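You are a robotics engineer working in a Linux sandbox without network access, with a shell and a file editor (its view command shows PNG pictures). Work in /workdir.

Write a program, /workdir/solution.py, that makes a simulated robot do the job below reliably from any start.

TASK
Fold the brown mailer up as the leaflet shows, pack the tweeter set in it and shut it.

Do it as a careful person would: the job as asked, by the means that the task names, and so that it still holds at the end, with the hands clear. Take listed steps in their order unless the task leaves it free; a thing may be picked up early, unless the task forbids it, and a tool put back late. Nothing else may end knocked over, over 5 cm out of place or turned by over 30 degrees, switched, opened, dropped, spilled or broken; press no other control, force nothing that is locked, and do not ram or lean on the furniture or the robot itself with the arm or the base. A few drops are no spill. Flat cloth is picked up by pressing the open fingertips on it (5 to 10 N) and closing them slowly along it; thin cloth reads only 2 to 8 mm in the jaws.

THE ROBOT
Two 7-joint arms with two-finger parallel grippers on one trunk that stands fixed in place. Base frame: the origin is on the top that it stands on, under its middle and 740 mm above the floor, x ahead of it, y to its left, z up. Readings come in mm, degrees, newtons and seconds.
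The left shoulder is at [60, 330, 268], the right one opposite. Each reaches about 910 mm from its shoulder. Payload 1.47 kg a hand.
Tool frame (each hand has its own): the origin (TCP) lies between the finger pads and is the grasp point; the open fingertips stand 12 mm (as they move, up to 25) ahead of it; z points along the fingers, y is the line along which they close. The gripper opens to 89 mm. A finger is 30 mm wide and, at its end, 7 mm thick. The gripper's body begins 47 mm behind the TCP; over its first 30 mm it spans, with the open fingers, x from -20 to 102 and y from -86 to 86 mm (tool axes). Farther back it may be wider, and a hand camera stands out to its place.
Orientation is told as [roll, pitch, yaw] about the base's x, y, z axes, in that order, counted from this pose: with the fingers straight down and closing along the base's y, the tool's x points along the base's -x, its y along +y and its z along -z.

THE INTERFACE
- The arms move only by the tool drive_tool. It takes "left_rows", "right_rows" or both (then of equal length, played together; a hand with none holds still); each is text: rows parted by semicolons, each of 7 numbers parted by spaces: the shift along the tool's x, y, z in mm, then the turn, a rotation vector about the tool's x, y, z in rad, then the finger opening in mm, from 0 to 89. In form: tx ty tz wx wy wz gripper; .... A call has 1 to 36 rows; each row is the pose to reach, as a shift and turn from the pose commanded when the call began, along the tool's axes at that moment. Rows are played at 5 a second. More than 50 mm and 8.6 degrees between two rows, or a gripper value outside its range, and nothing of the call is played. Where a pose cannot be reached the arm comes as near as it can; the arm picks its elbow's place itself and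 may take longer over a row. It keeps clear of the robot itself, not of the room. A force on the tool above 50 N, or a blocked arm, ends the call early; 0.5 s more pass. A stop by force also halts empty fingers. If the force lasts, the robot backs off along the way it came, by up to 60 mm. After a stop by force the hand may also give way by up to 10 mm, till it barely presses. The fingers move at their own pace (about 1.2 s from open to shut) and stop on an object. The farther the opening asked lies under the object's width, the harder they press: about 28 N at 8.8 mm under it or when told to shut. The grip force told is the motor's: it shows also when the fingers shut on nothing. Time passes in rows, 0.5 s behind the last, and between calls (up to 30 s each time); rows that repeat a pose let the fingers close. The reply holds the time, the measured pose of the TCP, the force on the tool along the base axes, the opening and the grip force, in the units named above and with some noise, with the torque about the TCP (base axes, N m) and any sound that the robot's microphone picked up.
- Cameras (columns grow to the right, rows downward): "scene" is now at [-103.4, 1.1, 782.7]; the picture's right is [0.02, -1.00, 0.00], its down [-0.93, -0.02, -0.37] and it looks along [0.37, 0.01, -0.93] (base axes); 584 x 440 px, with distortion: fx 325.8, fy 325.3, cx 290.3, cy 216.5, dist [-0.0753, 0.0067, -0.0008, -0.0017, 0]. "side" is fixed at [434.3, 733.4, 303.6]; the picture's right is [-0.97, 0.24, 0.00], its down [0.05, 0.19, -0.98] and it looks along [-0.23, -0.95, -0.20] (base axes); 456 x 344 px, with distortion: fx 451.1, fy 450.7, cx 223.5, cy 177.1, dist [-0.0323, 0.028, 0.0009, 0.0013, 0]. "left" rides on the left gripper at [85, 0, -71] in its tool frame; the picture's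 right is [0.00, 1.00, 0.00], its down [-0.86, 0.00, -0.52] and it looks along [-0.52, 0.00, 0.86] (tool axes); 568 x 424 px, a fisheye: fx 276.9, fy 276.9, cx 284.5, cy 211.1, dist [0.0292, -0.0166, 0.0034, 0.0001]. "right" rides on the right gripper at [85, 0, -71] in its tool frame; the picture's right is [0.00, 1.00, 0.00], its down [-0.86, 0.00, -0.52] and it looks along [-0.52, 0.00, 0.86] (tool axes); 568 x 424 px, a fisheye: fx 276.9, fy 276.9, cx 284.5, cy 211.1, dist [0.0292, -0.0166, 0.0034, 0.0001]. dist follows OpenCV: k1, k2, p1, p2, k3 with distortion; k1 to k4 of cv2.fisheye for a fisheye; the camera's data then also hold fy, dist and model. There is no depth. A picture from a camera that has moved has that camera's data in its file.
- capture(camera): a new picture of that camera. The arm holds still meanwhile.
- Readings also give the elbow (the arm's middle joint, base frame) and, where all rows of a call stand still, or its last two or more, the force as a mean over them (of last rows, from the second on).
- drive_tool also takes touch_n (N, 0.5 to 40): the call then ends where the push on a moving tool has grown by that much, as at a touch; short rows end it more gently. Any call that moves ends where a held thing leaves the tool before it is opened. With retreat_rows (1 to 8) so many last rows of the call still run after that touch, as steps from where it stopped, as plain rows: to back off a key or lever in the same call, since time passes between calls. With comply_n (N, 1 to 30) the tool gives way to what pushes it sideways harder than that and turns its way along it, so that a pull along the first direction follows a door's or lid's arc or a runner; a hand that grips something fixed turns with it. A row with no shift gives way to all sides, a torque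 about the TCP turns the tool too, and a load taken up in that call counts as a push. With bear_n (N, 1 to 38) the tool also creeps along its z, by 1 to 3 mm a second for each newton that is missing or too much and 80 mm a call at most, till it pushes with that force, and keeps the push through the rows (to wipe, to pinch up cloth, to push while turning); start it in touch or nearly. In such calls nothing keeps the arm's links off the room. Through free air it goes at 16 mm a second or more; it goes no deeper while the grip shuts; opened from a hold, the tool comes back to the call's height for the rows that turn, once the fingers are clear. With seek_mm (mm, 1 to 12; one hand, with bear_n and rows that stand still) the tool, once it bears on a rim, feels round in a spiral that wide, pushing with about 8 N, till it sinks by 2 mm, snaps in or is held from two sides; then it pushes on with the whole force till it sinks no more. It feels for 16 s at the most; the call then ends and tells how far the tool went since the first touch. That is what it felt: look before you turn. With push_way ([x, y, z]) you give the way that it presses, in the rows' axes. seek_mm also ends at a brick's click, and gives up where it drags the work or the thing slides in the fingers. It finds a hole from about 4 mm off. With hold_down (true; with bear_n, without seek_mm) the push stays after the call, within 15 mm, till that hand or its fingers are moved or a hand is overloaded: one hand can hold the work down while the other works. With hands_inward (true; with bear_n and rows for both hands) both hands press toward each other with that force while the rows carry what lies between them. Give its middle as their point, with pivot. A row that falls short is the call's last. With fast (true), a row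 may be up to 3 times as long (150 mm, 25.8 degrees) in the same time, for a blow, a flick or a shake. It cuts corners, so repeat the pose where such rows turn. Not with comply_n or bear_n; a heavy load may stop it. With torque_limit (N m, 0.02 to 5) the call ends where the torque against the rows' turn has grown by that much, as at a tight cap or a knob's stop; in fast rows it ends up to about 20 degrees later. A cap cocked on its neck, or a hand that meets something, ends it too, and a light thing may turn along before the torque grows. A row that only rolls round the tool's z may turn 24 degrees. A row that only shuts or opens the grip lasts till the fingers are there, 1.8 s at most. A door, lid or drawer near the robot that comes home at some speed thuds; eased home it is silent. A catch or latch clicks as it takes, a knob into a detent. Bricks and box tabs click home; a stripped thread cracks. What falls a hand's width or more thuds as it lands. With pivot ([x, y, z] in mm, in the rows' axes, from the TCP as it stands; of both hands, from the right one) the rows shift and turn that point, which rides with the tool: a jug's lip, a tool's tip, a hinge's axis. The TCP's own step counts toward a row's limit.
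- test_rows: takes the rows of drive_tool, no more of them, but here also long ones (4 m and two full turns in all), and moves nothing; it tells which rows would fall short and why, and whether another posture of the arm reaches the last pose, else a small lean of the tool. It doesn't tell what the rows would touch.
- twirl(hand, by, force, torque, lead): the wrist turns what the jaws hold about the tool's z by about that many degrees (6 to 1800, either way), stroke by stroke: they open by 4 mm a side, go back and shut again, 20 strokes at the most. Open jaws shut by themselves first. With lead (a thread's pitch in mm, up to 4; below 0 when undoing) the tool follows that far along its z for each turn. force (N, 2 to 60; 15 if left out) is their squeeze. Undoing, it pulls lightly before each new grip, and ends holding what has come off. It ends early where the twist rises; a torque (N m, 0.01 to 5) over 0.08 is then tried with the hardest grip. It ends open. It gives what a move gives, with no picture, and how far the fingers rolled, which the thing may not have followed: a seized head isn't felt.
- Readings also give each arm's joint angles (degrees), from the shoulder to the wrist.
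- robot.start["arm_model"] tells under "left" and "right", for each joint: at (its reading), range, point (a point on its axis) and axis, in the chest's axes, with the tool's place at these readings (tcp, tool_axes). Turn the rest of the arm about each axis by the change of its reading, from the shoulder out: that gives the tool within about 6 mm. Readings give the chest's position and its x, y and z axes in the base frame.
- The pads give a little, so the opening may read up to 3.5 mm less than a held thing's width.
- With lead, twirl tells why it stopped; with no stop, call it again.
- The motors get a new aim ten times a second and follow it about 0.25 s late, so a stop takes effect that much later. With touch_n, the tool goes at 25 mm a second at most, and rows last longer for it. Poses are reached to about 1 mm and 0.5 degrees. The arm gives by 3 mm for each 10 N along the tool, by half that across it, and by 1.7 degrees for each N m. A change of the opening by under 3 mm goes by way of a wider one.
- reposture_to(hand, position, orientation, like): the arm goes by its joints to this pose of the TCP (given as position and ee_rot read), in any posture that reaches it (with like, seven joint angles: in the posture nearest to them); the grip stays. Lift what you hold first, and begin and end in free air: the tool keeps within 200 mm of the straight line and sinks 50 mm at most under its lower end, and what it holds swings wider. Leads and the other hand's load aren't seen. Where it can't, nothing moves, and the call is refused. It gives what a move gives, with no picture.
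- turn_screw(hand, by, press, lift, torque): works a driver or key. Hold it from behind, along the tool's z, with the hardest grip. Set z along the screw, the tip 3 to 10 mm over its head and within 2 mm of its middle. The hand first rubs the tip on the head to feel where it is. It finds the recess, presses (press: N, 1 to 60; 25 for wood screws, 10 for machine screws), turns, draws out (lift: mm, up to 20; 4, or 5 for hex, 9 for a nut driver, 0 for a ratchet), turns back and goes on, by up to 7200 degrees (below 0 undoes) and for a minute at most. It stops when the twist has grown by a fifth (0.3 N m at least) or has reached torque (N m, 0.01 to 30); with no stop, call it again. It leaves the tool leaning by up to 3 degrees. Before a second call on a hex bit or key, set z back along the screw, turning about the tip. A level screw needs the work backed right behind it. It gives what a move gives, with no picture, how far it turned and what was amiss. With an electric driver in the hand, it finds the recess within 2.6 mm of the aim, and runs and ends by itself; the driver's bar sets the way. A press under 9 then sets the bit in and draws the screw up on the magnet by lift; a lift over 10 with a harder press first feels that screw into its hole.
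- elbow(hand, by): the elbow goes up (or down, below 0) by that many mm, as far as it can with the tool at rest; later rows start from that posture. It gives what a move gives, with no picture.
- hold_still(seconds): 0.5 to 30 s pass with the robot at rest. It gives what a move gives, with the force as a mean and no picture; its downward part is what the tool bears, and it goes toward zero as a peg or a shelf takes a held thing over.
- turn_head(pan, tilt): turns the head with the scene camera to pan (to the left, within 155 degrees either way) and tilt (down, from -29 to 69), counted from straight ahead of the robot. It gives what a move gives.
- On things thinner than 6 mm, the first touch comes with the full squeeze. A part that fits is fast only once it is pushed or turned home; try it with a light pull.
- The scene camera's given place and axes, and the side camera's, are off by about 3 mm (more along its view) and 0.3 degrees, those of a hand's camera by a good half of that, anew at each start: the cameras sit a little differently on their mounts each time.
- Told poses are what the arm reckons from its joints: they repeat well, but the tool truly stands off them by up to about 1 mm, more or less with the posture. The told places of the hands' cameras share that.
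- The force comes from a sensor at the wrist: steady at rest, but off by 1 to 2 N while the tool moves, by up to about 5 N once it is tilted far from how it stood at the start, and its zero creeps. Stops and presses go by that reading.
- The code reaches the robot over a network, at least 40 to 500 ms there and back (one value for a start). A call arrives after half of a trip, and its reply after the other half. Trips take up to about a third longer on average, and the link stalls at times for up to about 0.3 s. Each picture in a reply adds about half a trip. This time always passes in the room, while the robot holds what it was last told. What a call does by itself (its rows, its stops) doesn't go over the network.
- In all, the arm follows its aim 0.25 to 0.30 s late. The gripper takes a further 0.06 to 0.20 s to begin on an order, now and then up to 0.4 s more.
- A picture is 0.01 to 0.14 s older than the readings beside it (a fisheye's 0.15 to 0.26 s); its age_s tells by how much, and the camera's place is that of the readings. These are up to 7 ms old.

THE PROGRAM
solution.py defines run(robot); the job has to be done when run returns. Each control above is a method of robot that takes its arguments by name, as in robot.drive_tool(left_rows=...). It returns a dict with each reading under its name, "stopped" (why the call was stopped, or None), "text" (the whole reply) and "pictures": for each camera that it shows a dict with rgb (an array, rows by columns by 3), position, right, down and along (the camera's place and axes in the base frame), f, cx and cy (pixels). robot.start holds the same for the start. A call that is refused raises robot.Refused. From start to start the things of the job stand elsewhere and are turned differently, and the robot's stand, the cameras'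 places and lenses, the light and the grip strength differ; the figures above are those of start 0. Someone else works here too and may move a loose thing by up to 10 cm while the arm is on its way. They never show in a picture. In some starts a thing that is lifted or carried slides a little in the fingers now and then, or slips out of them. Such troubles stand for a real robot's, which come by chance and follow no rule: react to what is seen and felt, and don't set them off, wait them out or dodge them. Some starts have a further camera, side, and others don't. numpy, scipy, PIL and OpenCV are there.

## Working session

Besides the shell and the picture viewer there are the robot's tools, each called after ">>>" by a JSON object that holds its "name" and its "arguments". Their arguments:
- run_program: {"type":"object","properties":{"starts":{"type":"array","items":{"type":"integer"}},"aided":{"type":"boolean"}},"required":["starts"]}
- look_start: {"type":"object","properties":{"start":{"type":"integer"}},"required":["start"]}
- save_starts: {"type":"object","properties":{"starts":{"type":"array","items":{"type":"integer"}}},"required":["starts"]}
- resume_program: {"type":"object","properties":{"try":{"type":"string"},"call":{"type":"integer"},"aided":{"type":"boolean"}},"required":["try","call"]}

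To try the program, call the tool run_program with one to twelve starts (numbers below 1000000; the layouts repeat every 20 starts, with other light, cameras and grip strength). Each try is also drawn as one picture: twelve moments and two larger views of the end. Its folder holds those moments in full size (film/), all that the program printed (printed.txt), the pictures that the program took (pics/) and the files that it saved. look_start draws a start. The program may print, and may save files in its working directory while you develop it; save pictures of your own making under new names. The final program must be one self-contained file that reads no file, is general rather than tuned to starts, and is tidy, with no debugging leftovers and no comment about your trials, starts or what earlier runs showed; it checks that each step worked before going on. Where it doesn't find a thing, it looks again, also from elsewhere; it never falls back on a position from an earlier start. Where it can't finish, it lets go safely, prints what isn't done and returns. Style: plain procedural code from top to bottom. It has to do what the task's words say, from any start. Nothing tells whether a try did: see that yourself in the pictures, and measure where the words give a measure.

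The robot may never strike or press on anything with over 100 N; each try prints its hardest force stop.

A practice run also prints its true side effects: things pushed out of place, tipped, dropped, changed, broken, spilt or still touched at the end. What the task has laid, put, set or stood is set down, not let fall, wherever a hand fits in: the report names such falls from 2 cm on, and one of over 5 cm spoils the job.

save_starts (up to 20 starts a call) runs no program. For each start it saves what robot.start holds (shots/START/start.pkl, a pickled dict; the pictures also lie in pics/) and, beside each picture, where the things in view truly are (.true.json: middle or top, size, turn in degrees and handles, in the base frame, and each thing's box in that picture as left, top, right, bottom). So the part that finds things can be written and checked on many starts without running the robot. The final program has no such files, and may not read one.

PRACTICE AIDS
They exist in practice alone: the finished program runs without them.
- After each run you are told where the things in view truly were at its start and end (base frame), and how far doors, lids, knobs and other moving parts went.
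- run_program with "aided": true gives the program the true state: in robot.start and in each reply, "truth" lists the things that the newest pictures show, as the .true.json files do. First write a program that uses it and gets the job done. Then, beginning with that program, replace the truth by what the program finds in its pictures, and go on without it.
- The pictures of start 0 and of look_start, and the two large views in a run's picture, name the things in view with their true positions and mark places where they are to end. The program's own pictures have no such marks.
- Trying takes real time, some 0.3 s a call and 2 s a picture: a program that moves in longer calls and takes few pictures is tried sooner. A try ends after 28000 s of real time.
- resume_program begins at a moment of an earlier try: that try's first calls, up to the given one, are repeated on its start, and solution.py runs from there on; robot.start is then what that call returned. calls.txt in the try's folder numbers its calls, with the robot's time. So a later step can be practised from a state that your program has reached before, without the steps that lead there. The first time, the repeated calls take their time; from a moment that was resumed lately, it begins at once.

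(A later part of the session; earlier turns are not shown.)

```bash
cd /workdir && cat dev/p4.py
```

```text
# ---------------------------------------------------------------- holding and moving the mailer

def worker(s):
    """The hand that works on a side of the mailer at the side stations."""
    return "right" if s > 0 else "left"


def side_station(s):
    """The place for work on a side: lid away from the robot, and as far out as the table and what is on it allow."""
    return np.array([ROOM["work x"], 50.0 * s, -90.0])


def hold_down(hand, point, tool, newtons, opening=0):
    """Press a panel on the table, without pushing it sideways, and look where that left the mailer."""
    withdraw()
    come_in(hand, at([*point, 14], tool, opening), 45 * UP)
    zero = force(hand)
    if not go(hand, at([*point, -3], tool, opening), mm=2, touch_n=3):
        raise Mishap("there was nothing under the fingers")
    for share in (0.35, 0.7, 1, 1, 1, 1):
        x, y, z = force(hand) - zero
        if z > 0.85 * newtons and np.hypot(x, y) < 1.5:
            break
        bear(hand, share * newtons, (0.5 * x, 0.5 * y, 0))
    look()
    if np.linalg.norm(fingertips(hand)[:2] - point) > 12 or (force(hand) - zero)[2] < 0.6 * newtons:
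        raise Mishap("the hold on the mailer failed")


def hold_base(s):
    """Bring a side of the mailer within reach of its worker, and press the base down with the other hand."""
    hand = OTHER[worker(s)]
    if BOT["holder"] != hand or BOT["hold"] < 20 or not stands_at(side_station(s), 22, 9):
        bring_to(side_station(s))
        hold_down(hand, (-58 * s, -11), upright((-s, 0), (-10 * s, 0)), 28, 32)


def pinch(hand):
    grip(hand, 0)
    if not 1.5 < width(hand) < 6:
        raise Mishap("the %s hand's fingers missed the card" % hand)


def pinch_front(hand, x, tool):
    """Take the front wall between the fingers; they stay above a tweeter set that lies behind it."""
    depth, opening = (-99, 26) if tweeter_inside() else (-85, 42)
    point = on_panel("front", x, depth)
    withdraw()
    come_in(hand, pinch_at(point, tool, opening), 42 * UP)
    pinch(hand)
    return point


def hold_front(hand):
    """Keep the box still by its front wall."""
    if BOT["holder"] != hand or width(hand) > 6:
        s = -SIDE[hand]
        pinch_front(hand, 45 * s, upright((s, 0), (8 * s, 0)))
        bear(hand, 8)
        look()


def plan_slide(station):
    """The most comfortable pinch on the front wall, and a clear way to a station: (hand, x, tool, frames)."""
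    outline = rim({**MODEL, **dict.fromkeys(PLACE, 0)})[0]
    options = []
    for power in (1, 0.7, 0.5):
        frames = place() + (station - place()) * np.linspace(0, 1, 14)[:, None] ** [power, power, 1]
        swept = map_at("taken", *in_frames(outline[outline[:, 2] < 50], frames)).sum(1)
        for hand, x, lean, camera in itertools.product(HANDS, (0, 25, -25, 45, -45), (0, 10, -10, 22, -22), (1, -1)):
            tool = upright((camera, 0), (lean, 0))
            pose = pinch_at(on_panel("front", x, -85), tool, 0, (0, 0, 0))
            room = min(45, elbow_room(hand, pose, frames, SHUT_HAND).min())
            across = max(0, (-SIDE[hand] * in_frames(pose[0][None], frames)[1]).max() - 140)
            merit = room - across - abs(lean) / 5 - 10 * (swept.max() - swept[0]) - 40 * ROOM["balked"].count(hand)
            options.append((merit, hand, x, tool, frames))
    return max(options, key=lambda option: option[0])[1:]


def bring_to(station, mm=13, deg=5):
    """Slide the mailer to a station by its front wall."""
    if not stands_at(station, mm, deg):
        hand, x, tool, frames = plan_slide(station)
        ROOM["balked"].append(hand)
        point = pinch_front(hand, x, tool)
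        poses = [pinch_at(point + 0.5 * UP, tool, 0, frame) for frame in frames]
        tweeter, inside = ROOM["tweeter"] - place(), tweeter_inside()
        try:
            for part in (poses[:5], poses[5:10], poses[10:]):
                go(hand, *part, mm=15, deg=4, loaded=True)
                lift_elbow(hand)
        finally:
            reached = frames[np.argmin([np.linalg.norm(pose[0] - aim(hand)[0]) for pose in poses])]
            if inside:
                ROOM["tweeter"] = reached + rot("z", reached[2] - MODEL["yaw"]) @ tweeter
            MODEL.update(zip(PLACE, reached))
        ROOM["balked"] = []
        withdraw()


# ---------------------------------------------------------------- the front and back walls

def touch_table(hand, edge, way, tool):
    """Set the fingers' narrow side down just off an edge, a hair above the table. Gives the force at rest."""
    outside = edge - 8 * way
    come_in(hand, side_at(outside + 7 * UP, tool, way[:2]), 20 * UP)
    zero = force(hand)
    for _ in range(3):
        go(hand, side_at(outside - 1.5 * UP, tool, way[:2]), mm=1, touch_n=2)
        if fingertips(hand)[2] < 2.3 + np.abs(aim(hand)[1][2, :2]) @ [15, 7]:
            shift(hand, 0.3 * UP)
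            return zero
        if (force(hand) - zero)[2] > 3:
            break
    raise Mishap("the fingers came down on the card")


def press_edge(hand, way, newtons, zero):
    """Go ahead till the fingers push on an edge with about this force."""
    origin, push = aim(hand)[0], 0
    for _ in range(10):
        if push < 1:
            shift(hand, 12 * way, mm=1, touch_n=3)
        go(hand, *[moved(aim(hand), way * min(5, (newtons - push) / 2.8))] * 2)
        push = (zero - force(hand)) @ way
        if push > 0.85 * newtons:
            return
        if np.linalg.norm(aim(hand)[0] - origin) > 30:
            break
    raise Mishap("the fingers found no edge to push on")


def fold_edge(hand, hinge, edge, way, length, tools, top, dwell):
    """Fold a flat panel over to top degrees by its free edge, which friction alone lifts off the table."""
    edge, way = np.array([*edge, 0.0]), np.array([*way, 0.0])
    crease = edge + length * way + 1.5 * UP

    def push(angle):
        if angle < 90:
            ahead, height = np.interp(angle, [20, 60], [3, 0.5]) - length * cos(angle), length * sin(angle) - 10
        else:
            ahead, height = 0.5 * sin(angle) - (length - 10) * cos(angle), (length - 10) * sin(angle) - 1.5 * cos(angle)
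        return side_at(crease + ahead * way + height * UP, blend(*tools, np.interp(angle, [50, 100], [0, 1])), way[:2])

    if MODEL[hinge] < 15:
        zero = touch_table(hand, edge, way, tools[0])
        low = aim(hand)
        press_edge(hand, way, 18, zero)
        go(hand, *[moved(aim(hand), length * ((1 - cos(a)) * way + sin(a) * UP)) for a in (8, 16, 24, 30)])
        go(hand, moved(low, 15 * UP), low)
        press_edge(hand, way, 9, zero)
    else:
        come_in(hand, moved(push(max(MODEL[hinge], 20)), -12 * way), 25 * UP)
    go(hand, *[push(a) for a in (20, 26, 33, 40, *range(50, top, 10), top, top) if a > MODEL[hinge]])
    if dwell:
        wait(dwell)
    back = top / 2 - 15
    go(hand, *[push(a) for a in np.arange(top, back, -12)], push(back), moved(push(back), 10 * (UP - way)))


def fold_front():
    hold_down("left", (42, 40), upright((-0.9, -0.4), (18, 25)), 30)
    tools = upright((0, -1), (10, 0)), upright((0, -1), (15, -10))
    fold_edge("right", "front", (42, -109.7), (0, 1), 53.2, tools, 158, 9)
    withdraw()


def raise_flap():
    """Stand the tuck flap up, as a handle for the lid."""
    bring_to(FLAT_STATION)
    hold_down("right", (10, 150), upright((0.8, -0.6), (14, -22)), 30)
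    tools = upright((0, 1), (12, 0)), upright((0, 1), (15, 5))
    fold_edge("left", "flap", (10, 265), (0, -1), 45.8, tools, 120, 0)
    withdraw()


def raise_back():
    """Swing the lid over by the tuck flap, so that the back wall stays about two thirds up."""
    def pose(angle, slope, opening=0, depth=20):
        radius = np.interp(angle, [90, 114], [162.7, 161])
        along = np.array([0, cos(slope), sin(slope)])
        point = np.array([-35, 56.5 + radius * cos(angle), 1.5 + radius * sin(angle)]) + depth * along
        return pinch_at(point, axes(-along - [0.25, 0, 0], [1, 0, 0]), opening)

    def swing(angles):
        go("left", *[pose(a, np.interp(a, [100, 150], [85, 105])) for a in angles if a > start])

    bring_to(FLAT_STATION)
    x = np.clip(ROOM["far edge"] - 18 - MODEL["x"], 45, 78)
    hold_down("right", (x, -15), upright((0, -1), (58 - 0.3 * x, -5)), 25)
    start = MODEL["back"] + 0.67 * MODEL["lid"]
    come_in("left", pose(start, 85, 72), (10, 5, 45))
    pinch("left")
    try:
        swing(range(5, 106, 5))
        BOT["holder"] = None
        shift("right", 25 * UP, mm=10)
        go("right", *[moved(aim("right"), way) for way in ((110, -90, 110), (170, -260, 150))])
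        swing((110, 115, 120, 120))
        wait(8)
    finally:
        _, y, z = fingertips("left")
        top = np.degrees(np.arctan2(z - 21, y - 56.5))
        if top > 82:
            go("left", *[pose(a, np.interp(a, [100, 150], [85, 105])) for a in (*np.arange(top, 82, -6), 82)])
    grip("left", 40)
    go("left", pose(82, 85, 40, 90))
    withdraw()


def press_back(s):
    """Lay the lid forward and press the back wall far over, so that it springs back to upright."""
    s, station = (s, side_station(s)) if ROOM["ahead"] > 530 else (1, FLAT_STATION + [0, -5, -15])
    hand, tool = OTHER[worker(s)], upright((-s, 0), (-8 * s, 5))

    def lead(y, z):
        return at([30 * s, y + 7, z + 1], tool)

    def behind(angle, distance):
        wall, lid = min(distance, 53), max(distance - 53, 0)
        return lead(56.5 + wall * cos(angle) + lid * cos(angle + 5) + 1.5 * sin(angle),
                    1.5 + wall * sin(angle) + lid * sin(angle + 5) - 1.5 * cos(angle))

    bring_to(station)
    hold_down(worker(s), (170 * s, 0), upright((s, 0), (10 * s, 0)), 25, 70)
    _, y, z = on_panel("flap", 0, 265)
    come_in(hand, lead(y + 28, z - 35), 45 * UP)
    go(hand, behind(85, 165), *[behind(*spot) for spot in (
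        (95, 148), (110, 145), (118, 125), (125, 100), (130, 70), (134, 52), (138, 46), (145, 44), (152, 42),
        (160, 41), (160, 41))], mm=12)
    wait(9)
    go(hand, *[behind(*spot) for spot in ((150, 43), (136, 48), (125, 100), (110, 145), (95, 148), (80, 148))],
       lead(100, 160), lead(100, 245), mm=15)
    withdraw()


# ---------------------------------------------------------------- the ears and the side walls

def ear_pose(s, end, angle, back=0):
    """The shut fingers behind an ear of the back wall (end 1) or of the front wall (end -1), under the lid's wing."""
    if end > 0:
        radius = np.interp(angle, [30, 90], [46, 36])
        lean = s * np.interp(angle, [30, 60, 160], [36, 31, 33]), np.interp(angle, [30, 70, 130], [8, 0, -10])
        tool = upright((-s * np.interp(angle, [30, 90], [0, 0.35]), -1), lean)
    else:
        radius, back = 35, back + np.interp(angle, [30, 90], [4, 0])
        tool = upright((0, -1), (s * np.interp(angle, [60, 150], [0, 10]), np.interp(angle, [0, 90], [8, 3])))
    along = np.array([s * cos(angle), -end * sin(angle), 0])
    inward = np.array([-s * sin(angle), -end * cos(angle), 0])
    thickness = np.abs(inward @ tool[:, :2]) @ [15, 7]
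    return at([95 * s, 58.5 * end, 13] + along * radius - inward * (1.5 + back + thickness), tool)


def fold_ear(s, end):
    hand, start, top = worker(s), *((-18, 156) if end > 0 else (-38, 150))
    hold_base(s)
    come_in(hand, ear_pose(s, end, start, 10), (25 * s, 6, 45) if end > 0 else (0, -5, 45))
    go(hand, *[ear_pose(s, end, a) for a in (start, *range(0, 136, 15), top)])
    wait(8)
    go(hand, *[ear_pose(s, end, a) for a in (135, 120, 105, 90, 75)])
    go(hand, at([140 * s, 0, 75], upright((0, -1), (15 * s, 0))) if end > 0 else moved(aim(hand), (5 * s, 0, 60)))


def right_walls(s):
    """Push the front and back walls upright, so that their ears lie in the side wall's fold."""
    hand, front, back = worker(s), upright((0, -1), (5 * s, 5)), upright((0, -1), (10 * s, 0))
    travel(hand, side_at([60 * s, -88, 35], front, (0, 1)))
    go(hand, *[side_at([60 * s, y, z], front, (0, 1)) for y, z in ((-58, 35), (-58, 35), (-80, 35))], mm=10)
    behind = on_panel("flap", 0, 265)[1] + 30
    go(hand, side_at([60 * s, -80, 100], front, (0, 1)), *[side_at([x * s, y, z], back, (0, -1)) for x, y, z in (
        (160, -40, 215), (160, behind, 215), (60, behind, 160))])
    go(hand, *[side_at([60 * s, y, 160], back, (0, -1)) for y in (46, 46, behind)], mm=15)
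    go(hand, *[side_at([160 * s, y, 215], back, (0, -1)) for y in (behind, 0)])


def lift_side(s):
    """Lift the three side panels by their free edge and lay the inner wall over the ears."""
    hand, way = worker(s), np.array([-s, 0, 0.0])

    def lift(start, angles, newtons):
        origin, more = aim(hand), 0
        for angle in angles:
            length = 110 - more - np.interp(angle - start, [0, 14], [0, 1.8])
            go(hand, moved(origin, way * (110 * cos(start) - length * cos(angle))
                           + UP * (length * sin(angle) - 110 * sin(start))), mm=4)
            push = (force(hand) - zero) @ (UP * sin(angle) - way * cos(angle))
            more += np.clip((newtons - push) / 4, -1, 1)

    def lead(x, z, turn=1):
        tool = upright((-s * cos(90 * turn), -sin(90 * turn)), (0, 8 * (1 - turn)))
        return at([s * (x + np.abs(tool[0, :2]) @ [15, 7]), -12 * turn, z], tool)

    zero = touch_table(hand, np.array([208.5 * s, 0, 0]), way, upright((-s, 0), (0, 8)))
    low = aim(hand)
    press_edge(hand, way, 11, zero)
    lift(0, (5, 11, 17, 24), 10)
    go(hand, moved(low, 30 * UP), moved(low, 0.3 * UP))
    press_edge(hand, way, 3.5, zero)
    lift(6, (12, 20, 32, 48, 66), 2.5)
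    go(hand, *[lead(*spot) for spot in (
        (128, 88, 0.33), (114, 88, 0.67), (100, 86), (85, 84), (72, 76), (64, 66), (62, 60))], mm=12)
    go(hand, *[straddle(s, 69, 69 + gap, 60, gap / 3) for gap in range(5, 51, 5)], straddle(s, 75, 112, 60, 16))


def straddle(s, inner, outer, height, lean=0):
    """The fingers astride a side wall, with their pads at two distances from the mailer's middle."""
    opening = (outer - inner) / cos(lean)
    middle = [s * (inner + outer) / 2, -12, height - opening / 2 * sin(lean)]
    return at(middle, upright((0, -1), (lean * s, 0)), opening)


def roll_side(s):
    """Roll a side wall over the ears and squeeze it till its tabs click into the base."""
    hand = worker(s)
    hold_base(s)
    rolling = [(82, 106, 58, 16), (85, 103, 55, 16), (85, 103, 51, 16), (85, 103, 44, 13), (82, 103, 34, 8),
               (76, 104, 22, 0), (72, 106, 10, 0)]
    if MODEL["outer", s] < 25:
        right_walls(s)
        look()
        lift_side(s)
    elif MODEL["outer", s] < 75:
        come_in(hand, straddle(s, 105, 155, 80, 35), 30 * UP)
        go(hand, straddle(s, 56, 106, 76, 35), straddle(s, 64, 106, 60, 16), mm=5)
    else:
        rolling = rolling[-1:]
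        come_in(hand, straddle(s, 60, 112, 20), 50 * UP)
    go(hand, *[straddle(s, *spot) for spot in rolling + rolling[-1:]], mm=3)
    bear(OTHER[hand], 13)
    heard = BOT["clicks"]
    squeezing = [(78, 106, 13), (84, 106, 16), (88, 106, 19), (92, 106, 22), (96, 106, 25)]
    for spots in (squeezing, *[[(95, 99, height)] for height in (26, 20, 17, 14.5, 12, 9.5, 7)]):
        go(hand, *[straddle(s, *spot) for spot in spots + spots[-1:]], mm=3)
        if BOT["clicks"] > heard + 1 or force(hand)[2] > 28:
            break
    grip(hand, 30)
    shift(hand, 60 * UP, mm=20)
    ROOM["latched", s] = BOT["clicks"] > heard


# ---------------------------------------------------------------- the lid, and what goes under it

def wing_pose(s, x, y, opening, z=120):
    """The hand leaning out beside the lid, with the lower corner of its rear finger's pad at (x, y) from the lid."""
    return at([s * (x + 15 * cos(55)), 57.5 + y + opening / 2, z - 15 * sin(55)], upright((s, 0), (s * 55, 0)), opening)


def fold_wing(s):
    """Push a wing forward, then squeeze it against the lid so that it springs back to square."""
    hand = worker(s)
    hold_front(OTHER[hand])
    tilt = on_panel("lid", 0, 165)[1] - 57.5
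    forward = [wing_pose(s, 87 + r * cos(a) + 1.5 * sin(a),
                         7 + 1.5 * cos(a) - r * sin(a) - np.interp(a, [0, 20, 60, 90], [0, 7, 5, 0]), 0,
                         np.interp(a, [30, 90], [110, 120]))
               for a, r in ((-20, 38), (0, 38), (15, 38), (30, 38), (45, 37), (60, 35), (75, 33), (90, 31))]
    squeeze = [wing_pose(s, *spot) for spot in ((89, -24, 48), (78, -20, 38), (68, -15, 28), (62, -5, 10))]
    come_in(hand, moved(forward[0], (0, max(tilt, 0), 0)), (35 * s, 8, 0))
    go(hand, *forward, *[wing_pose(s, 89, -24, opening) for opening in range(6, 48, 6)], *squeeze, squeeze[-1], mm=6)
    wait(5)
    go(hand, *squeeze[-2::-1], wing_pose(s, 150, -24, 48, 125), mm=10)


def along_lid(lid, flap, distance, hinge):
    """A point on the tuck flap, and the flap's direction. lid counts forward from upright; hinge is the lid's y."""
    along = np.array([0, -sin(lid + flap), cos(lid + flap)])
    return np.array([0, hinge - 110 * sin(lid), 54.3 + 110 * cos(lid)]) + distance * along, along


def fold_tuck(s):
    """Fold the tuck flap forward, and the lid back out of the way."""
    hand = worker(s)

    def pose(lid, flap, opening=0, distance=26):
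        point, along = along_lid(lid, flap, distance, 57.5)
        return pinch_at(point + [45 * s, 0, 0], axes(-along, [-s, 0, 0]), opening)

    hold_front(OTHER[hand])
    lid, flap = MODEL["back"] + MODEL["lid"] - 90, MODEL["flap"]
    come_in(hand, pose(lid, flap, 56), 35 * along_lid(lid, flap, 0, 0)[1])
    pinch(hand)
    go(hand, *[pose(*spot) for spot in ((-10, 10), (-20, 20), (-30, 32), (-40, 44), (-48, 56), (-55, 68), (-60, 80),
                                        (-60, 92), (-60, 115)) if spot[1] > flap], mm=15, deg=6)
    wait(6)
    go(hand, *[pose(*spot) for spot in ((-52, 92), (-44, 80), (-34, 68), (-25, 60))], mm=15, deg=6)
    grip(hand, 44)
    go(hand, pose(-25, 60, 44, 86))
    withdraw()


def pack_tweeter(s):
    """Carry the tweeter set low to the box's side, lift it over the wall and set it on the middle of the base."""
    def carry(*spots):
        go(hand, *[holding_pose(point, tool, frame, height) for frame, height in spots], mm=25, loaded=True)

    hand = worker(s)
    bring_to(side_station(s))
    withdraw()
    routes = [[np.array([*(place()[:2] + world_way([x * s, y, 0])[:2]), yaw])
               for x, y in ((190, -25), (0, -25), (0, -2))] for yaw in (MODEL["yaw"], MODEL["yaw"] + 180)
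              if not tweeter_inside() or cos(yaw - ROOM["tweeter"][2]) >= 0]
    point, tool, (beside, over, goal) = take_tweeter(hand, routes, 72 if tweeter_inside() else 82)
    if not tweeter_inside():
        ROOM["tweeter"] = beside
        go(hand, *flight(hand, aim(hand), holding_pose(point, tool, beside, 10)), mm=20, deg=6, loaded=True)
    lifted = (ROOM["tweeter"], 72)
    for spots in ([lifted], [lifted, (over, 72), (goal, 66)]):
        carry(*spots)
        point = point - slid_in_fingers(hand, *spots[-1])
    carry((goal, 66))
    if not set_down(hand, point, tool, goal, 68):
        carry((goal, 72), (over, 112), (beside, 112))
        set_down(hand, point, tool, beside, 85)
        raise Mishap("the tweeter set caught on its way into the box")
    shift(hand, (0, -25, 45))
    spot_tweeter(hand, 33)


def check_packing():
    check_tweeter()
    look()


def tweeter_inside():
    return (np.abs(local_point([*ROOM["tweeter"][:2], 0])[:2]) < [90, 55]).all()


def tweeter_packed():
    """Whether the tweeter set lies so squarely in the box that the lid's wings and the tuck flap can pass it."""
    x, y, _ = local_point([*ROOM["tweeter"][:2], 0])
    skew = abs(sin(ROOM["tweeter"][2] - MODEL["yaw"]))
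    return abs(x) < 12 and -13 + 60 * skew < y < 27 - 60 * skew


def flap_pose(s, lid, flap, up=0):
    """The fingers' narrow side on the outside of the tuck flap."""
    tool = upright((0, -1), (10 * s, np.interp(lid + flap, [100, 130, 185], [0, -8, -16])))
    distance, beyond = (46, 22) if lid + flap < 90 else (np.interp(lid, [0, 45, 72], [24, 32, 25]), 0)
    point, along = along_lid(lid, flap, distance, np.interp(lid, [10, 50], [62, 60]))
    return side_at(point + 1.5 * np.array([0, along[2], -along[1]]) + [5 * s, beyond, up], tool, (0, 1))


def lid_pose(s, lid, distance, clear=0):
    """The fingers' narrow side on the outside of the lid."""
    outside = (1.5 + clear) * np.array([0, cos(lid), sin(lid)])
    point = [5 * s, 60 - distance * sin(lid), 54.3 + distance * cos(lid)] + outside
    return side_at(point, upright((0, 1), (10 * s, np.interp(lid, [10, 50, 85], [20, 14, 0]))), (0, -1))


def shut_lid(s):
    """One hand keeps the tuck flap bent and leads it in behind the front wall, while the other lowers the lid."""
    s, station = (s, side_station(s)) if ROOM["work x"] > 255 else (-1, side_station(-1) - [0, 20, 25])
    guide, pusher = worker(s), worker(-s)
    bring_to(station, 25, 12)
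    withdraw()
    lid = MODEL["back"] + MODEL["lid"] - 90
    travel(guide, flap_pose(s, lid, MODEL["flap"], 20))
    go(guide, *[flap_pose(s, *spot) for spot in ((lid, MODEL["flap"]), (-32, 75), (-36, 90), (-38, 102), (-28, 102),
                                                  (-18, 102), (-8, 102), (2, 102), (8, 102))], mm=8)
    travel(pusher, lid_pose(-s, 8, 78, 25))
    go(pusher, lid_pose(-s, 8, 78))
    for spots in (((14, 102), (20, 103), (28, 104), (36, 106), (44, 109), (52, 114)),
                  ((58, 117), (64, 118), (68, 118), (72, 118))):
        pushing = [lid_pose(-s, lid + np.interp(lid, [20, 50], [0, 3]),
                            np.interp(lid, [8, 20, 48, 72], [78, 70, 38, 40])) for lid, _ in spots]
        if drive({guide: [flap_pose(s, *spot) for spot in spots], pusher: pushing}, mm=4, touch_n=16):
            raise Mishap("the lid caught on its way down")
    go(pusher, lid_pose(-s, 82, 40), mm=3)
    go(guide, *[moved(aim(guide), way) for way in ((0, -8, 10), (0, -12, 60))], mm=8)
    go(pusher, *[lid_pose(-s, lid, 40) for lid in (88, 94, 97)], mm=2)
    wait(8)
    shift(pusher, 30 * UP, mm=3)
    withdraw()
```

```bash
cd /workdir && cat dev/p1.py
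```

```text
"""Fold the mailer, pack the tweeter set in it and shut it.

Units are mm, degrees and newtons. The mailer's frame has its origin under the middle of the base panel,
x to the right, y toward the lid and z up; s = +1 or -1 names its right or left side.
A pose is (TCP position, tool axes, finger opening) in the robot's base frame; None keeps that part.
"""
import contextlib
import itertools
import re

import cv2
import numpy as np
from scipy.spatial.transform import Rotation

HANDS = ("left", "right")
OTHER = {"left": "right", "right": "left"}
SIDE = {"left": 1, "right": -1}
UP = np.array([0.0, 0.0, 1.0])
STRAIGHT_DOWN = np.diag([-1.0, 1.0, -1.0])
TRAVEL_Z = 272  # the TCP clears the upright lid at this height
REST_ROLL = 100

FLAT_STATION = np.array([208.0, -145.0, 0.0])  # a place (x, y, yaw) where both arms reach the flat blank

# The robot's own posts as (x, y, radius, height), and a hand as balls (x, y, z, radius) in its tool frame.
POSTS = np.array([[0, 0, 50, 62], [45, 0, 30, 92], [-15, 0, 25, 900], [60, 330, 63, 20], [60, -330, 63, 20],
                  [60, 330, 52, 330], [60, -330, 52, 330]], float)
SHUT_HAND = np.array([[0, 0, 10, 17], [0, 0, -25, 30], [0, 0, -70, 52], [0, 0, -135, 52], [0, 0, -200, 45],
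                      [93, 0, -82, 24]], float)
OPEN_HAND = np.vstack([SHUT_HAND, [[0, y * s, z, r] for s in (1, -1) for y, z, r in ((46, 0, 15), (68, -50, 22))]])


def rectangle(x0, x1, y0, y1):
    return [(x0, y0), (x1, y0), (x1, y1), (x0, y1)]


def blank_panels():
    """The die-cut blank: name -> (parent, point on the crease, axis of the crease, outline)."""
    flap = [(82.5, 219.2), (82.5, 248), (77, 260), (65, 265)]
    panels = {
        "base": (None, None, None, rectangle(-98.3, 98.3, -56.5, 56.5)),
        "front": ("base", (0, -56.5, 0), (-1, 0, 0), rectangle(-95, 95, -109.7, -56.5)),
        "back": ("base", (0, 56.5, 0), (1, 0, 0), rectangle(-95, 95, 56.5, 109.3)),
        "lid": ("back", (0, 109.3, 0), (1, 0, 0), rectangle(-87, 87, 109.3, 219.2)),
        "flap": ("lid", (0, 219.2, 0), (1, 0, 0), flap + [(-x, y) for x, y in reversed(flap)]),
    }
    ear = [(95, 58), (147.5, 58), (147.5, 90), (124, 104), (95, 106)]
    for s in (1, -1):
        for name, parent, crease, outline in (
                ("front ear", "front", 95, [(x, -y) for x, y in ear]),
                ("back ear", "back", 95, ear),
                ("outer", "base", 98.3, rectangle(98.3, 151.3, -56, 56)),
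                ("top", ("outer", s), 151.3, rectangle(151.3, 158, -53.5, 53.5)),
                ("inner", ("top", s), 158, [(158, -53), (208.5, -50.5), (208.5, 50.5), (158, 53)]),
                ("wing", "lid", 87, [(87, 111), (100, 116), (122, 138), (132, 158), (132, 196), (87, 215)])):
            panels[name, s] = (parent, (s * crease, 0, 0), (0, -s, 0), [(s * x, y) for x, y in outline])
    return panels


def rim_points(outline):
    """Points along an outline, and the outline's direction at each."""
    corners = np.array([(x, y, 0.0) for x, y in outline])
    points, ways = [], []
    for a, b in zip(corners, np.roll(corners, -1, axis=0)):
        length = np.linalg.norm(b - a)
        shares = np.linspace(0.02, 0.98, int(length / 7) + 2)
        points += [a + (b - a) * u for u in shares]
        ways += [(b - a) / length] * len(shares)
    return np.array(points), np.array(ways)


PANELS = blank_panels()
RIMS = {name: rim_points(panel[3]) for name, panel in PANELS.items()}
RIM_ENDS = np.cumsum([len(points) for points, _ in RIMS.values()])[:-1]
HINGES = [name for name in PANELS if name != "base"]
PLACE = ["x", "y", "yaw"]

BOT = {}    # the robot, its last readings, the clicks heard, and what each hand was last told
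MODEL = {}  # the mailer's place and hinge angles, and the corrections of the hand cameras' mounts
ROOM = {}   # what is known of the table and of the tweeter set


class Mishap(Exception):
    """A step went wrong and may be tried again."""


class Unfinished(Exception):
    """A step could not be done."""


# ---------------------------------------------------------------- geometry

def rot(axis, angle):
    axis = np.eye(3)["xyz".index(axis)] if isinstance(axis, str) else np.asarray(axis, float)
    return cv2.Rodrigues(axis * np.radians(angle))[0]


def cos(angle):
    return np.cos(np.radians(angle))


def sin(angle):
    return np.sin(np.radians(angle))


def wrap(angle):
    return (angle + 180) % 360 - 180


def turn_between(a, b):
    return Rotation.from_matrix(a.T @ b).as_rotvec()


def blend(a, b, share):
    return a @ cv2.Rodrigues(turn_between(a, b) * share)[0]


def axes(z, x):
    """Tool axes with the fingers along z and the camera toward x."""
    z = np.asarray(z, float) / np.linalg.norm(z)
    x = np.asarray(x, float) - z * (z @ x)
    x /= np.linalg.norm(x)
    return np.column_stack([x, np.cross(z, x), z])


def upright(camera, lean=(0, 0)):
    """Tool axes with the fingers down, the camera toward (x, y) and the wrist leaning toward +x and +y."""
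    return axes([*-np.tan(np.radians(lean)), -1], [*camera, 0])


def reach_of(opening):
    """How far the fingertips stand ahead of the TCP at this opening."""
    return np.sqrt(55 ** 2 - (opening / 2 - 9) ** 2) - 30


def place():
    return np.array([MODEL[key] for key in PLACE])


def world_way(way):
    return rot("z", MODEL["yaw"]) @ np.asarray(way, float)


def local_way(way):
    return rot("z", -MODEL["yaw"]) @ np.asarray(way, float)


def local_point(point):
    return local_way(np.subtract(point, [MODEL["x"], MODEL["y"], 0]))


def panel_frames(model):
    """The turn and shift that take each panel from the flat blank to its place in the mailer's frame."""
    frames = {"base": (np.eye(3), 1.5 * UP)}
    for name in HINGES:
        parent, crease, axis, _ = PANELS[name]
        (turn, origin), fold = frames[parent], rot(axis, model[name])
        frames[name] = (turn @ fold, origin + turn @ (crease - fold @ crease))
    return frames


def on_panel(name, x, y):
    """Where a point of the flat blank is now, in the mailer's frame."""
    turn, origin = panel_frames(MODEL)[name]
    return turn @ [x, y, 0] + origin


def stands_at(station, mm=13, deg=5):
    return np.linalg.norm(place()[:2] - station[:2]) < mm and abs(wrap(MODEL["yaw"] - station[2])) < deg


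def at(point, tool, opening=0, spot=(0, 0, 0), frame=None):
    """The pose that puts the fingertips' middle (or a spot beside it) on a point of the mailer or another frame."""
    x, y, yaw = place() if frame is None else frame
    turn = rot("z", yaw)
    return turn @ (point - tool @ (np.array([0, 0, reach_of(opening)]) + spot)) + [x, y, 0], turn @ tool, opening


def side_at(point, tool, way):
    """The pose that puts the lower edge of the shut fingers' narrow side, the one facing way, on a point."""
    return at(point, tool, 0, (15 * np.sign(tool[:2, 0] @ way), 0, 0))


def pinch_at(point, tool, opening, frame=None):
    """The pose, at an opening, from which the fingertips shut on a point."""
    return at(point, tool, frame=frame)[:2] + (opening,)


def moved(pose, way):
    return pose[0] + world_way(way), pose[1], pose[2]


def in_frames(points, frames):
    """The base frame's x and y of points that ride in each of many frames (x, y, yaw)."""
    c, s = cos(frames[..., 2:]), sin(frames[..., 2:])
    return (frames[..., :1] + c * points[:, 0] - s * points[:, 1],
            frames[..., 1:2] + s * points[:, 0] + c * points[:, 1])


# ---------------------------------------------------------------- moving

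def measured(hand):
    reading = BOT["reading"]
    turn = Rotation.from_euler("xyz", reading[hand + "_ee_rot"], degrees=True).as_matrix()
    return np.array(reading[hand + "_position"], float), turn @ STRAIGHT_DOWN


def width(hand):
    return BOT["reading"][hand + "_grip_width"]


def carrying(hand):
    return aim(hand)[2] < 45 and 50 < width(hand) < 61


def fingertips(hand):
    position, tool = measured(hand)
    return local_point(position + tool[:, 2] * reach_of(width(hand)))


def force(hand):
    return local_way(BOT["reading"][hand + "_wrist_force"])


def aim(hand):
    return BOT["aim"][hand]


def set_aim(hand, position, tool):
    BOT["aim"][hand] = (position, tool, aim(hand)[2])


def wait(seconds):
    BOT["reading"] = BOT["robot"].hold_still(seconds=seconds)


def in_steps(ways, mm, deg):
    """Cut the hands' ways into rows that run together and keep within the step sizes."""
    now = {hand: aim(hand) for hand in ways}
    rows = {hand: [] for hand in ways}
    for poses in zip(*ways.values()):
        goal = {hand: tuple(old if new is None else new for old, new in zip(now[hand], pose))
                for hand, pose in zip(ways, poses)}
        count = max(max(np.linalg.norm(goal[hand][0] - now[hand][0]) / mm,
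                        np.degrees(np.linalg.norm(turn_between(now[hand][1], goal[hand][1]))) / deg)
                    for hand in ways)
        count = max(1, int(np.ceil(count - 1e-6)))
        for hand in ways:
            (p, tool, g), (q, end, h) = now[hand], goal[hand]
            rows[hand] += [(p + (q - p) * u, blend(tool, end, u), g + (h - g) * u)
                           for u in np.arange(1, count + 1) / count]
        now = goal
    return rows


def rows_text(hand, rows):
    origin, frame, _ = aim(hand)
    return "; ".join("%.2f %.2f %.2f %.5f %.5f %.5f %.1f" % (*frame.T @ (p - origin), *turn_between(frame, tool), g)
                     for p, tool, g in rows)


def nearest_on(line, position):
    """The index of the row that a stopped hand was heading for, and the pose on its line where it stands."""
    best = None
    for index, (a, b) in enumerate(zip(line, line[1:])):
        step = b[0] - a[0]
        share = np.clip((position - a[0]) @ step / (step @ step + 1e-9), 0, 1)
        miss = np.linalg.norm(a[0] + step * share - position)
        if best is None or miss < best[0]:
            best = (miss, index, (a[0] + step * share, blend(a[1], b[1], share), b[2]))
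    return best[1:]


def drive(ways, mm=40, deg=8, loaded=False, **options):
    """Move hands through lists of poses together. Tells whether a touch (touch_n) ended the move.
    After a jolt on the hand that holds the mailer down, that hand presses more lightly and the move goes on."""
    rows = in_steps(ways, mm, deg)
    while left := min(len(way) for way in rows.values()):
        count = min([left, 36] + [index for hand in rows for index, row in enumerate(rows[hand][:36])
                                  if np.linalg.norm(turn_between(aim(hand)[1], row[1])) > 2.8])
        reply = BOT["robot"].drive_tool(**{hand + "_rows": rows_text(hand, rows[hand][:count]) for hand in rows},
                                        **options)
        BOT["reading"] = reply
        BOT["clicks"] += sum(line.count("click") for line in reply["text"].splitlines() if line.startswith("heard"))
        stop = reply["stopped"]
        if not stop:
            for hand in rows:
                BOT["aim"][hand] = rows[hand][count - 1]
                if hand + " hand out of reach" in reply["text"]:
                    short = np.linalg.norm(measured(hand)[0] - aim(hand)[0])
                    if short > 2:
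                        set_aim(hand, *measured(hand))
                    if short > 6:
                        raise Mishap("the %s hand fell %.0f mm short" % (hand, short))
        else:
            touched = "as much as was asked" in stop
            done = 0
            for hand in rows:
                index, BOT["aim"][hand] = nearest_on([aim(hand)] + rows[hand][:count], measured(hand)[0])
                done = max(done, index)
                if not touched:
                    set_aim(hand, *measured(hand))
            if touched:
                return True
            holder = BOT["holder"]
            if holder and "its limit" in stop:
                set_aim(holder, *measured(holder))
            if holder not in rows and "(%s hand): the force" % holder in stop and BOT["hold"] > 12:
                bear(holder, 0.8 * BOT["hold"])
            elif loaded or "held thing left" not in stop:
                raise Mishap(stop.split(";")[0])
            count = min(done + 1, left - 1)
        rows = in_steps({hand: rows[hand][count:] for hand in rows}, 48, 8.5)
    return False


def go(hand, *poses, **options):
    return drive({hand: poses}, **options)


def shift(hand, way, **options):
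    return go(hand, moved(aim(hand), way), **options)


def grip(hand, opening):
    go(hand, (None, None, opening))


def outward(hand, position, fingers):
    """The way from an arm's base to its wrist, as x + iy."""
    return complex(*(position - 247 * fingers)[:2]) - complex(60, 330 * SIDE[hand])


def lean_and_roll(hand, pose):
    """A pose's lean as a rotation vector, and how far its camera is turned outward from the arm's own direction."""
    position, tool, _ = pose
    axis = np.cross(-UP, tool[:, 2])
    lean = axis / max(np.linalg.norm(axis), 1e-9) * np.arccos(np.clip(-tool[2, 2], -1, 1))
    camera = complex(*(cv2.Rodrigues(-lean)[0] @ tool[:, 0])[:2])
    return lean, SIDE[hand] * np.angle(camera / outward(hand, position, tool[:, 2]), deg=True)


def rolled(hand, out, roll):
    camera = out * np.exp(1j * np.radians(SIDE[hand] * roll))
    return upright((camera.real, camera.imag))


def flight(hand, start, pose):
    """Poses from a start to a pose that keep the wrist and the camera off the arm's own base."""
    (lean0, roll0), (lean1, roll1) = lean_and_roll(hand, start), lean_and_roll(hand, pose)
    count = int(max(abs(roll1 - roll0) / 31, np.linalg.norm(pose[0] - start[0]) / 78)) + 1
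    poses = []
    for u in np.arange(1, count) / count:
        position = start[0] + (pose[0] - start[0]) * u
        lean = cv2.Rodrigues(lean0 + (lean1 - lean0) * u)[0]
        out = outward(hand, position, -lean[:, 2])
        position[:2] += np.array([out.real, out.imag]) * max(0, 225 / abs(out) - 1)
        poses.append((position, lean @ rolled(hand, out, roll0 + (roll1 - roll0) * u), pose[2]))
    return poses + [pose]


def rest_pose(hand, roll=REST_ROLL, opening=89):
    """A hand's place beside the work, from where its camera sees it."""
    position = np.array([300.0, 290 * SIDE[hand], 280])
    return position, rolled(hand, outward(hand, position, -UP), roll), opening


def reposture(hand, pose):
    """Go to a high pose by the joints, into a posture with the elbow turned a little inward."""
    position, tool, _ = pose
    roll = lean_and_roll(hand, pose)[1]
    elbow = max(8, 14 + 0.13 * roll)
    BOT["reading"] = BOT["robot"].reposture_to(
        hand=hand, position=[float(v) for v in position],
        orientation=[float(v) for v in Rotation.from_matrix(tool @ STRAIGHT_DOWN).as_euler("xyz", degrees=True)],
        like=[float(v) for v in (-9 - 0.8 * elbow, -52, elbow, 146, 0.8 * elbow, 87, roll - 0.9 * elbow)])
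    set_aim(hand, *measured(hand))


def lift_elbow(hand):
    """Bring an elbow that has sunk to one side back up."""
    for _ in range(4):
        joints = BOT["reading"][hand + "_joint angles"]
        if abs(sin(joints[1]) * sin(joints[2])) > 0.42:
            height = BOT["reading"][hand + "_elbow"][2]
            BOT["reading"] = BOT["robot"].elbow(hand=hand, by=float(np.clip((570 - height) / 3, 4, 60)))
    set_aim(hand, *measured(hand))


def resting(hand):
    return np.linalg.norm(aim(hand)[0] - rest_pose(hand)[0]) < 5


def travel(hand, pose, height=TRAVEL_Z):
    """Go up, across and down to a pose. A long roll would swing the elbow, so it is done by the joints, at the rest."""
    def fly(goal):
        position, tool, opening = aim(hand)
        top = (np.r_[position[:2], max(height, position[2])], tool, opening)
        way = [top, *flight(hand, top, (np.r_[goal[0][:2], max(height, goal[0][2])], *goal[1:])), goal]
        for part in (way[:len(way) // 2], way[len(way) // 2:]) if len(way) > 5 else (way,):
            go(hand, *part, part[-1])
            lift_elbow(hand)

    other = OTHER[hand]
    if resting(other) and np.linalg.norm((pose[0] - aim(other)[0])[:2]) < 170:
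        shift(other, local_way([30, 90 * SIDE[other], 0]))
    now, then = lean_and_roll(hand, aim(hand))[1], lean_and_roll(hand, pose)[1]
    if abs(then - now) > 125:
        if not resting(hand):
            fly(rest_pose(hand, np.clip(now, -140, 140), aim(hand)[2]))
        reposture(hand, rest_pose(hand, np.clip(then, -140, 140)))
    fly(pose)


def come_in(hand, pose, offset, height=TRAVEL_Z):
    """Travel to an offset from a pose and go the rest of the way with care."""
    travel(hand, moved(pose, offset), height)
    if go(hand, pose, mm=5, touch_n=7):
        raise Mishap("the %s hand met something on its way in" % hand)


def bear(hand, newtons, aside=(0, 0, 0)):
    """Press straight down, and keep pressing after the call."""
    position, tool, opening = aim(hand)
    position = position + world_way(aside)
    BOT.update(holder=hand, hold=newtons)
    BOT["reading"] = BOT["robot"].drive_tool(
        **{hand + "_rows": rows_text(hand, [(position, tool, opening)] * 5)},
        bear_n=newtons, hold_down=True, push_way=[float(v) for v in tool.T @ -UP])
    if BOT["reading"]["stopped"]:
        set_aim(hand, *measured(hand))
    else:
        set_aim(hand, np.r_[position[:2], measured(hand)[0][2] - 0.3 * newtons], tool)


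def rest(hand):
    """Take a hand to its rest, and set its elbow right."""
    with contextlib.suppress(Mishap):
        if not resting(hand):
            travel(hand, rest_pose(hand))
    astray = abs(BOT["reading"][hand + "_joint angles"][2] - 27) + abs(lean_and_roll(hand, aim(hand))[1] - REST_ROLL)
    if astray > 16 or not resting(hand):
        reposture(hand, rest_pose(hand))


def release(hand):
    """Take a hand off the work. What it carries is set down first, and what it pinches is let go."""
    if aim(hand)[2] + 1.5 < width(hand) and (BOT["holder"] != hand or aim(hand)[2] == 0):
        if carrying(hand):
            shift(hand, -UP * (aim(hand)[0][2] - 22), mm=4, touch_n=4)
        grip(hand, min(89, width(hand) + 27))
    elif BOT["holder"] == hand:
        go(hand, *[(measured(hand)[0] + height * UP, None, None) for height in (3, 14)], mm=5)
    if BOT["holder"] == hand:
        BOT["holder"] = None
    position, tool, _ = aim(hand)
    if position[2] < TRAVEL_Z - 30:
        away = position - tool[:, 2] * 25
        go(hand, (away, None, None), mm=12)
        go(hand, (np.r_[away[:2], TRAVEL_Z], None, None), (None, None, None))
        set_aim(hand, *measured(hand))


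def hands_apart():
    return np.linalg.norm((aim("left")[0] - aim("right")[0])[:2])


def freest_first():
    """The hands, beginning with the one whose rest lies farther from the other hand."""
    return sorted(HANDS, key=lambda hand: -np.linalg.norm(rest_pose(hand)[0] - aim(OTHER[hand])[0]))


def withdraw():
    """Bring both hands to rest. The one that holds the mailer down lets go last, and else the lower one."""
    first, second = sorted(HANDS, key=lambda hand: (hand == BOT["holder"], -round(aim(hand)[0][2] / 60)))
    release(first)
    if BOT["holder"] or aim(second)[0][2] < aim(first)[0][2] - 100 and hands_apart() < 200:
        rest(first)
    release(second)
    for hand in freest_first():
        rest(hand)
```

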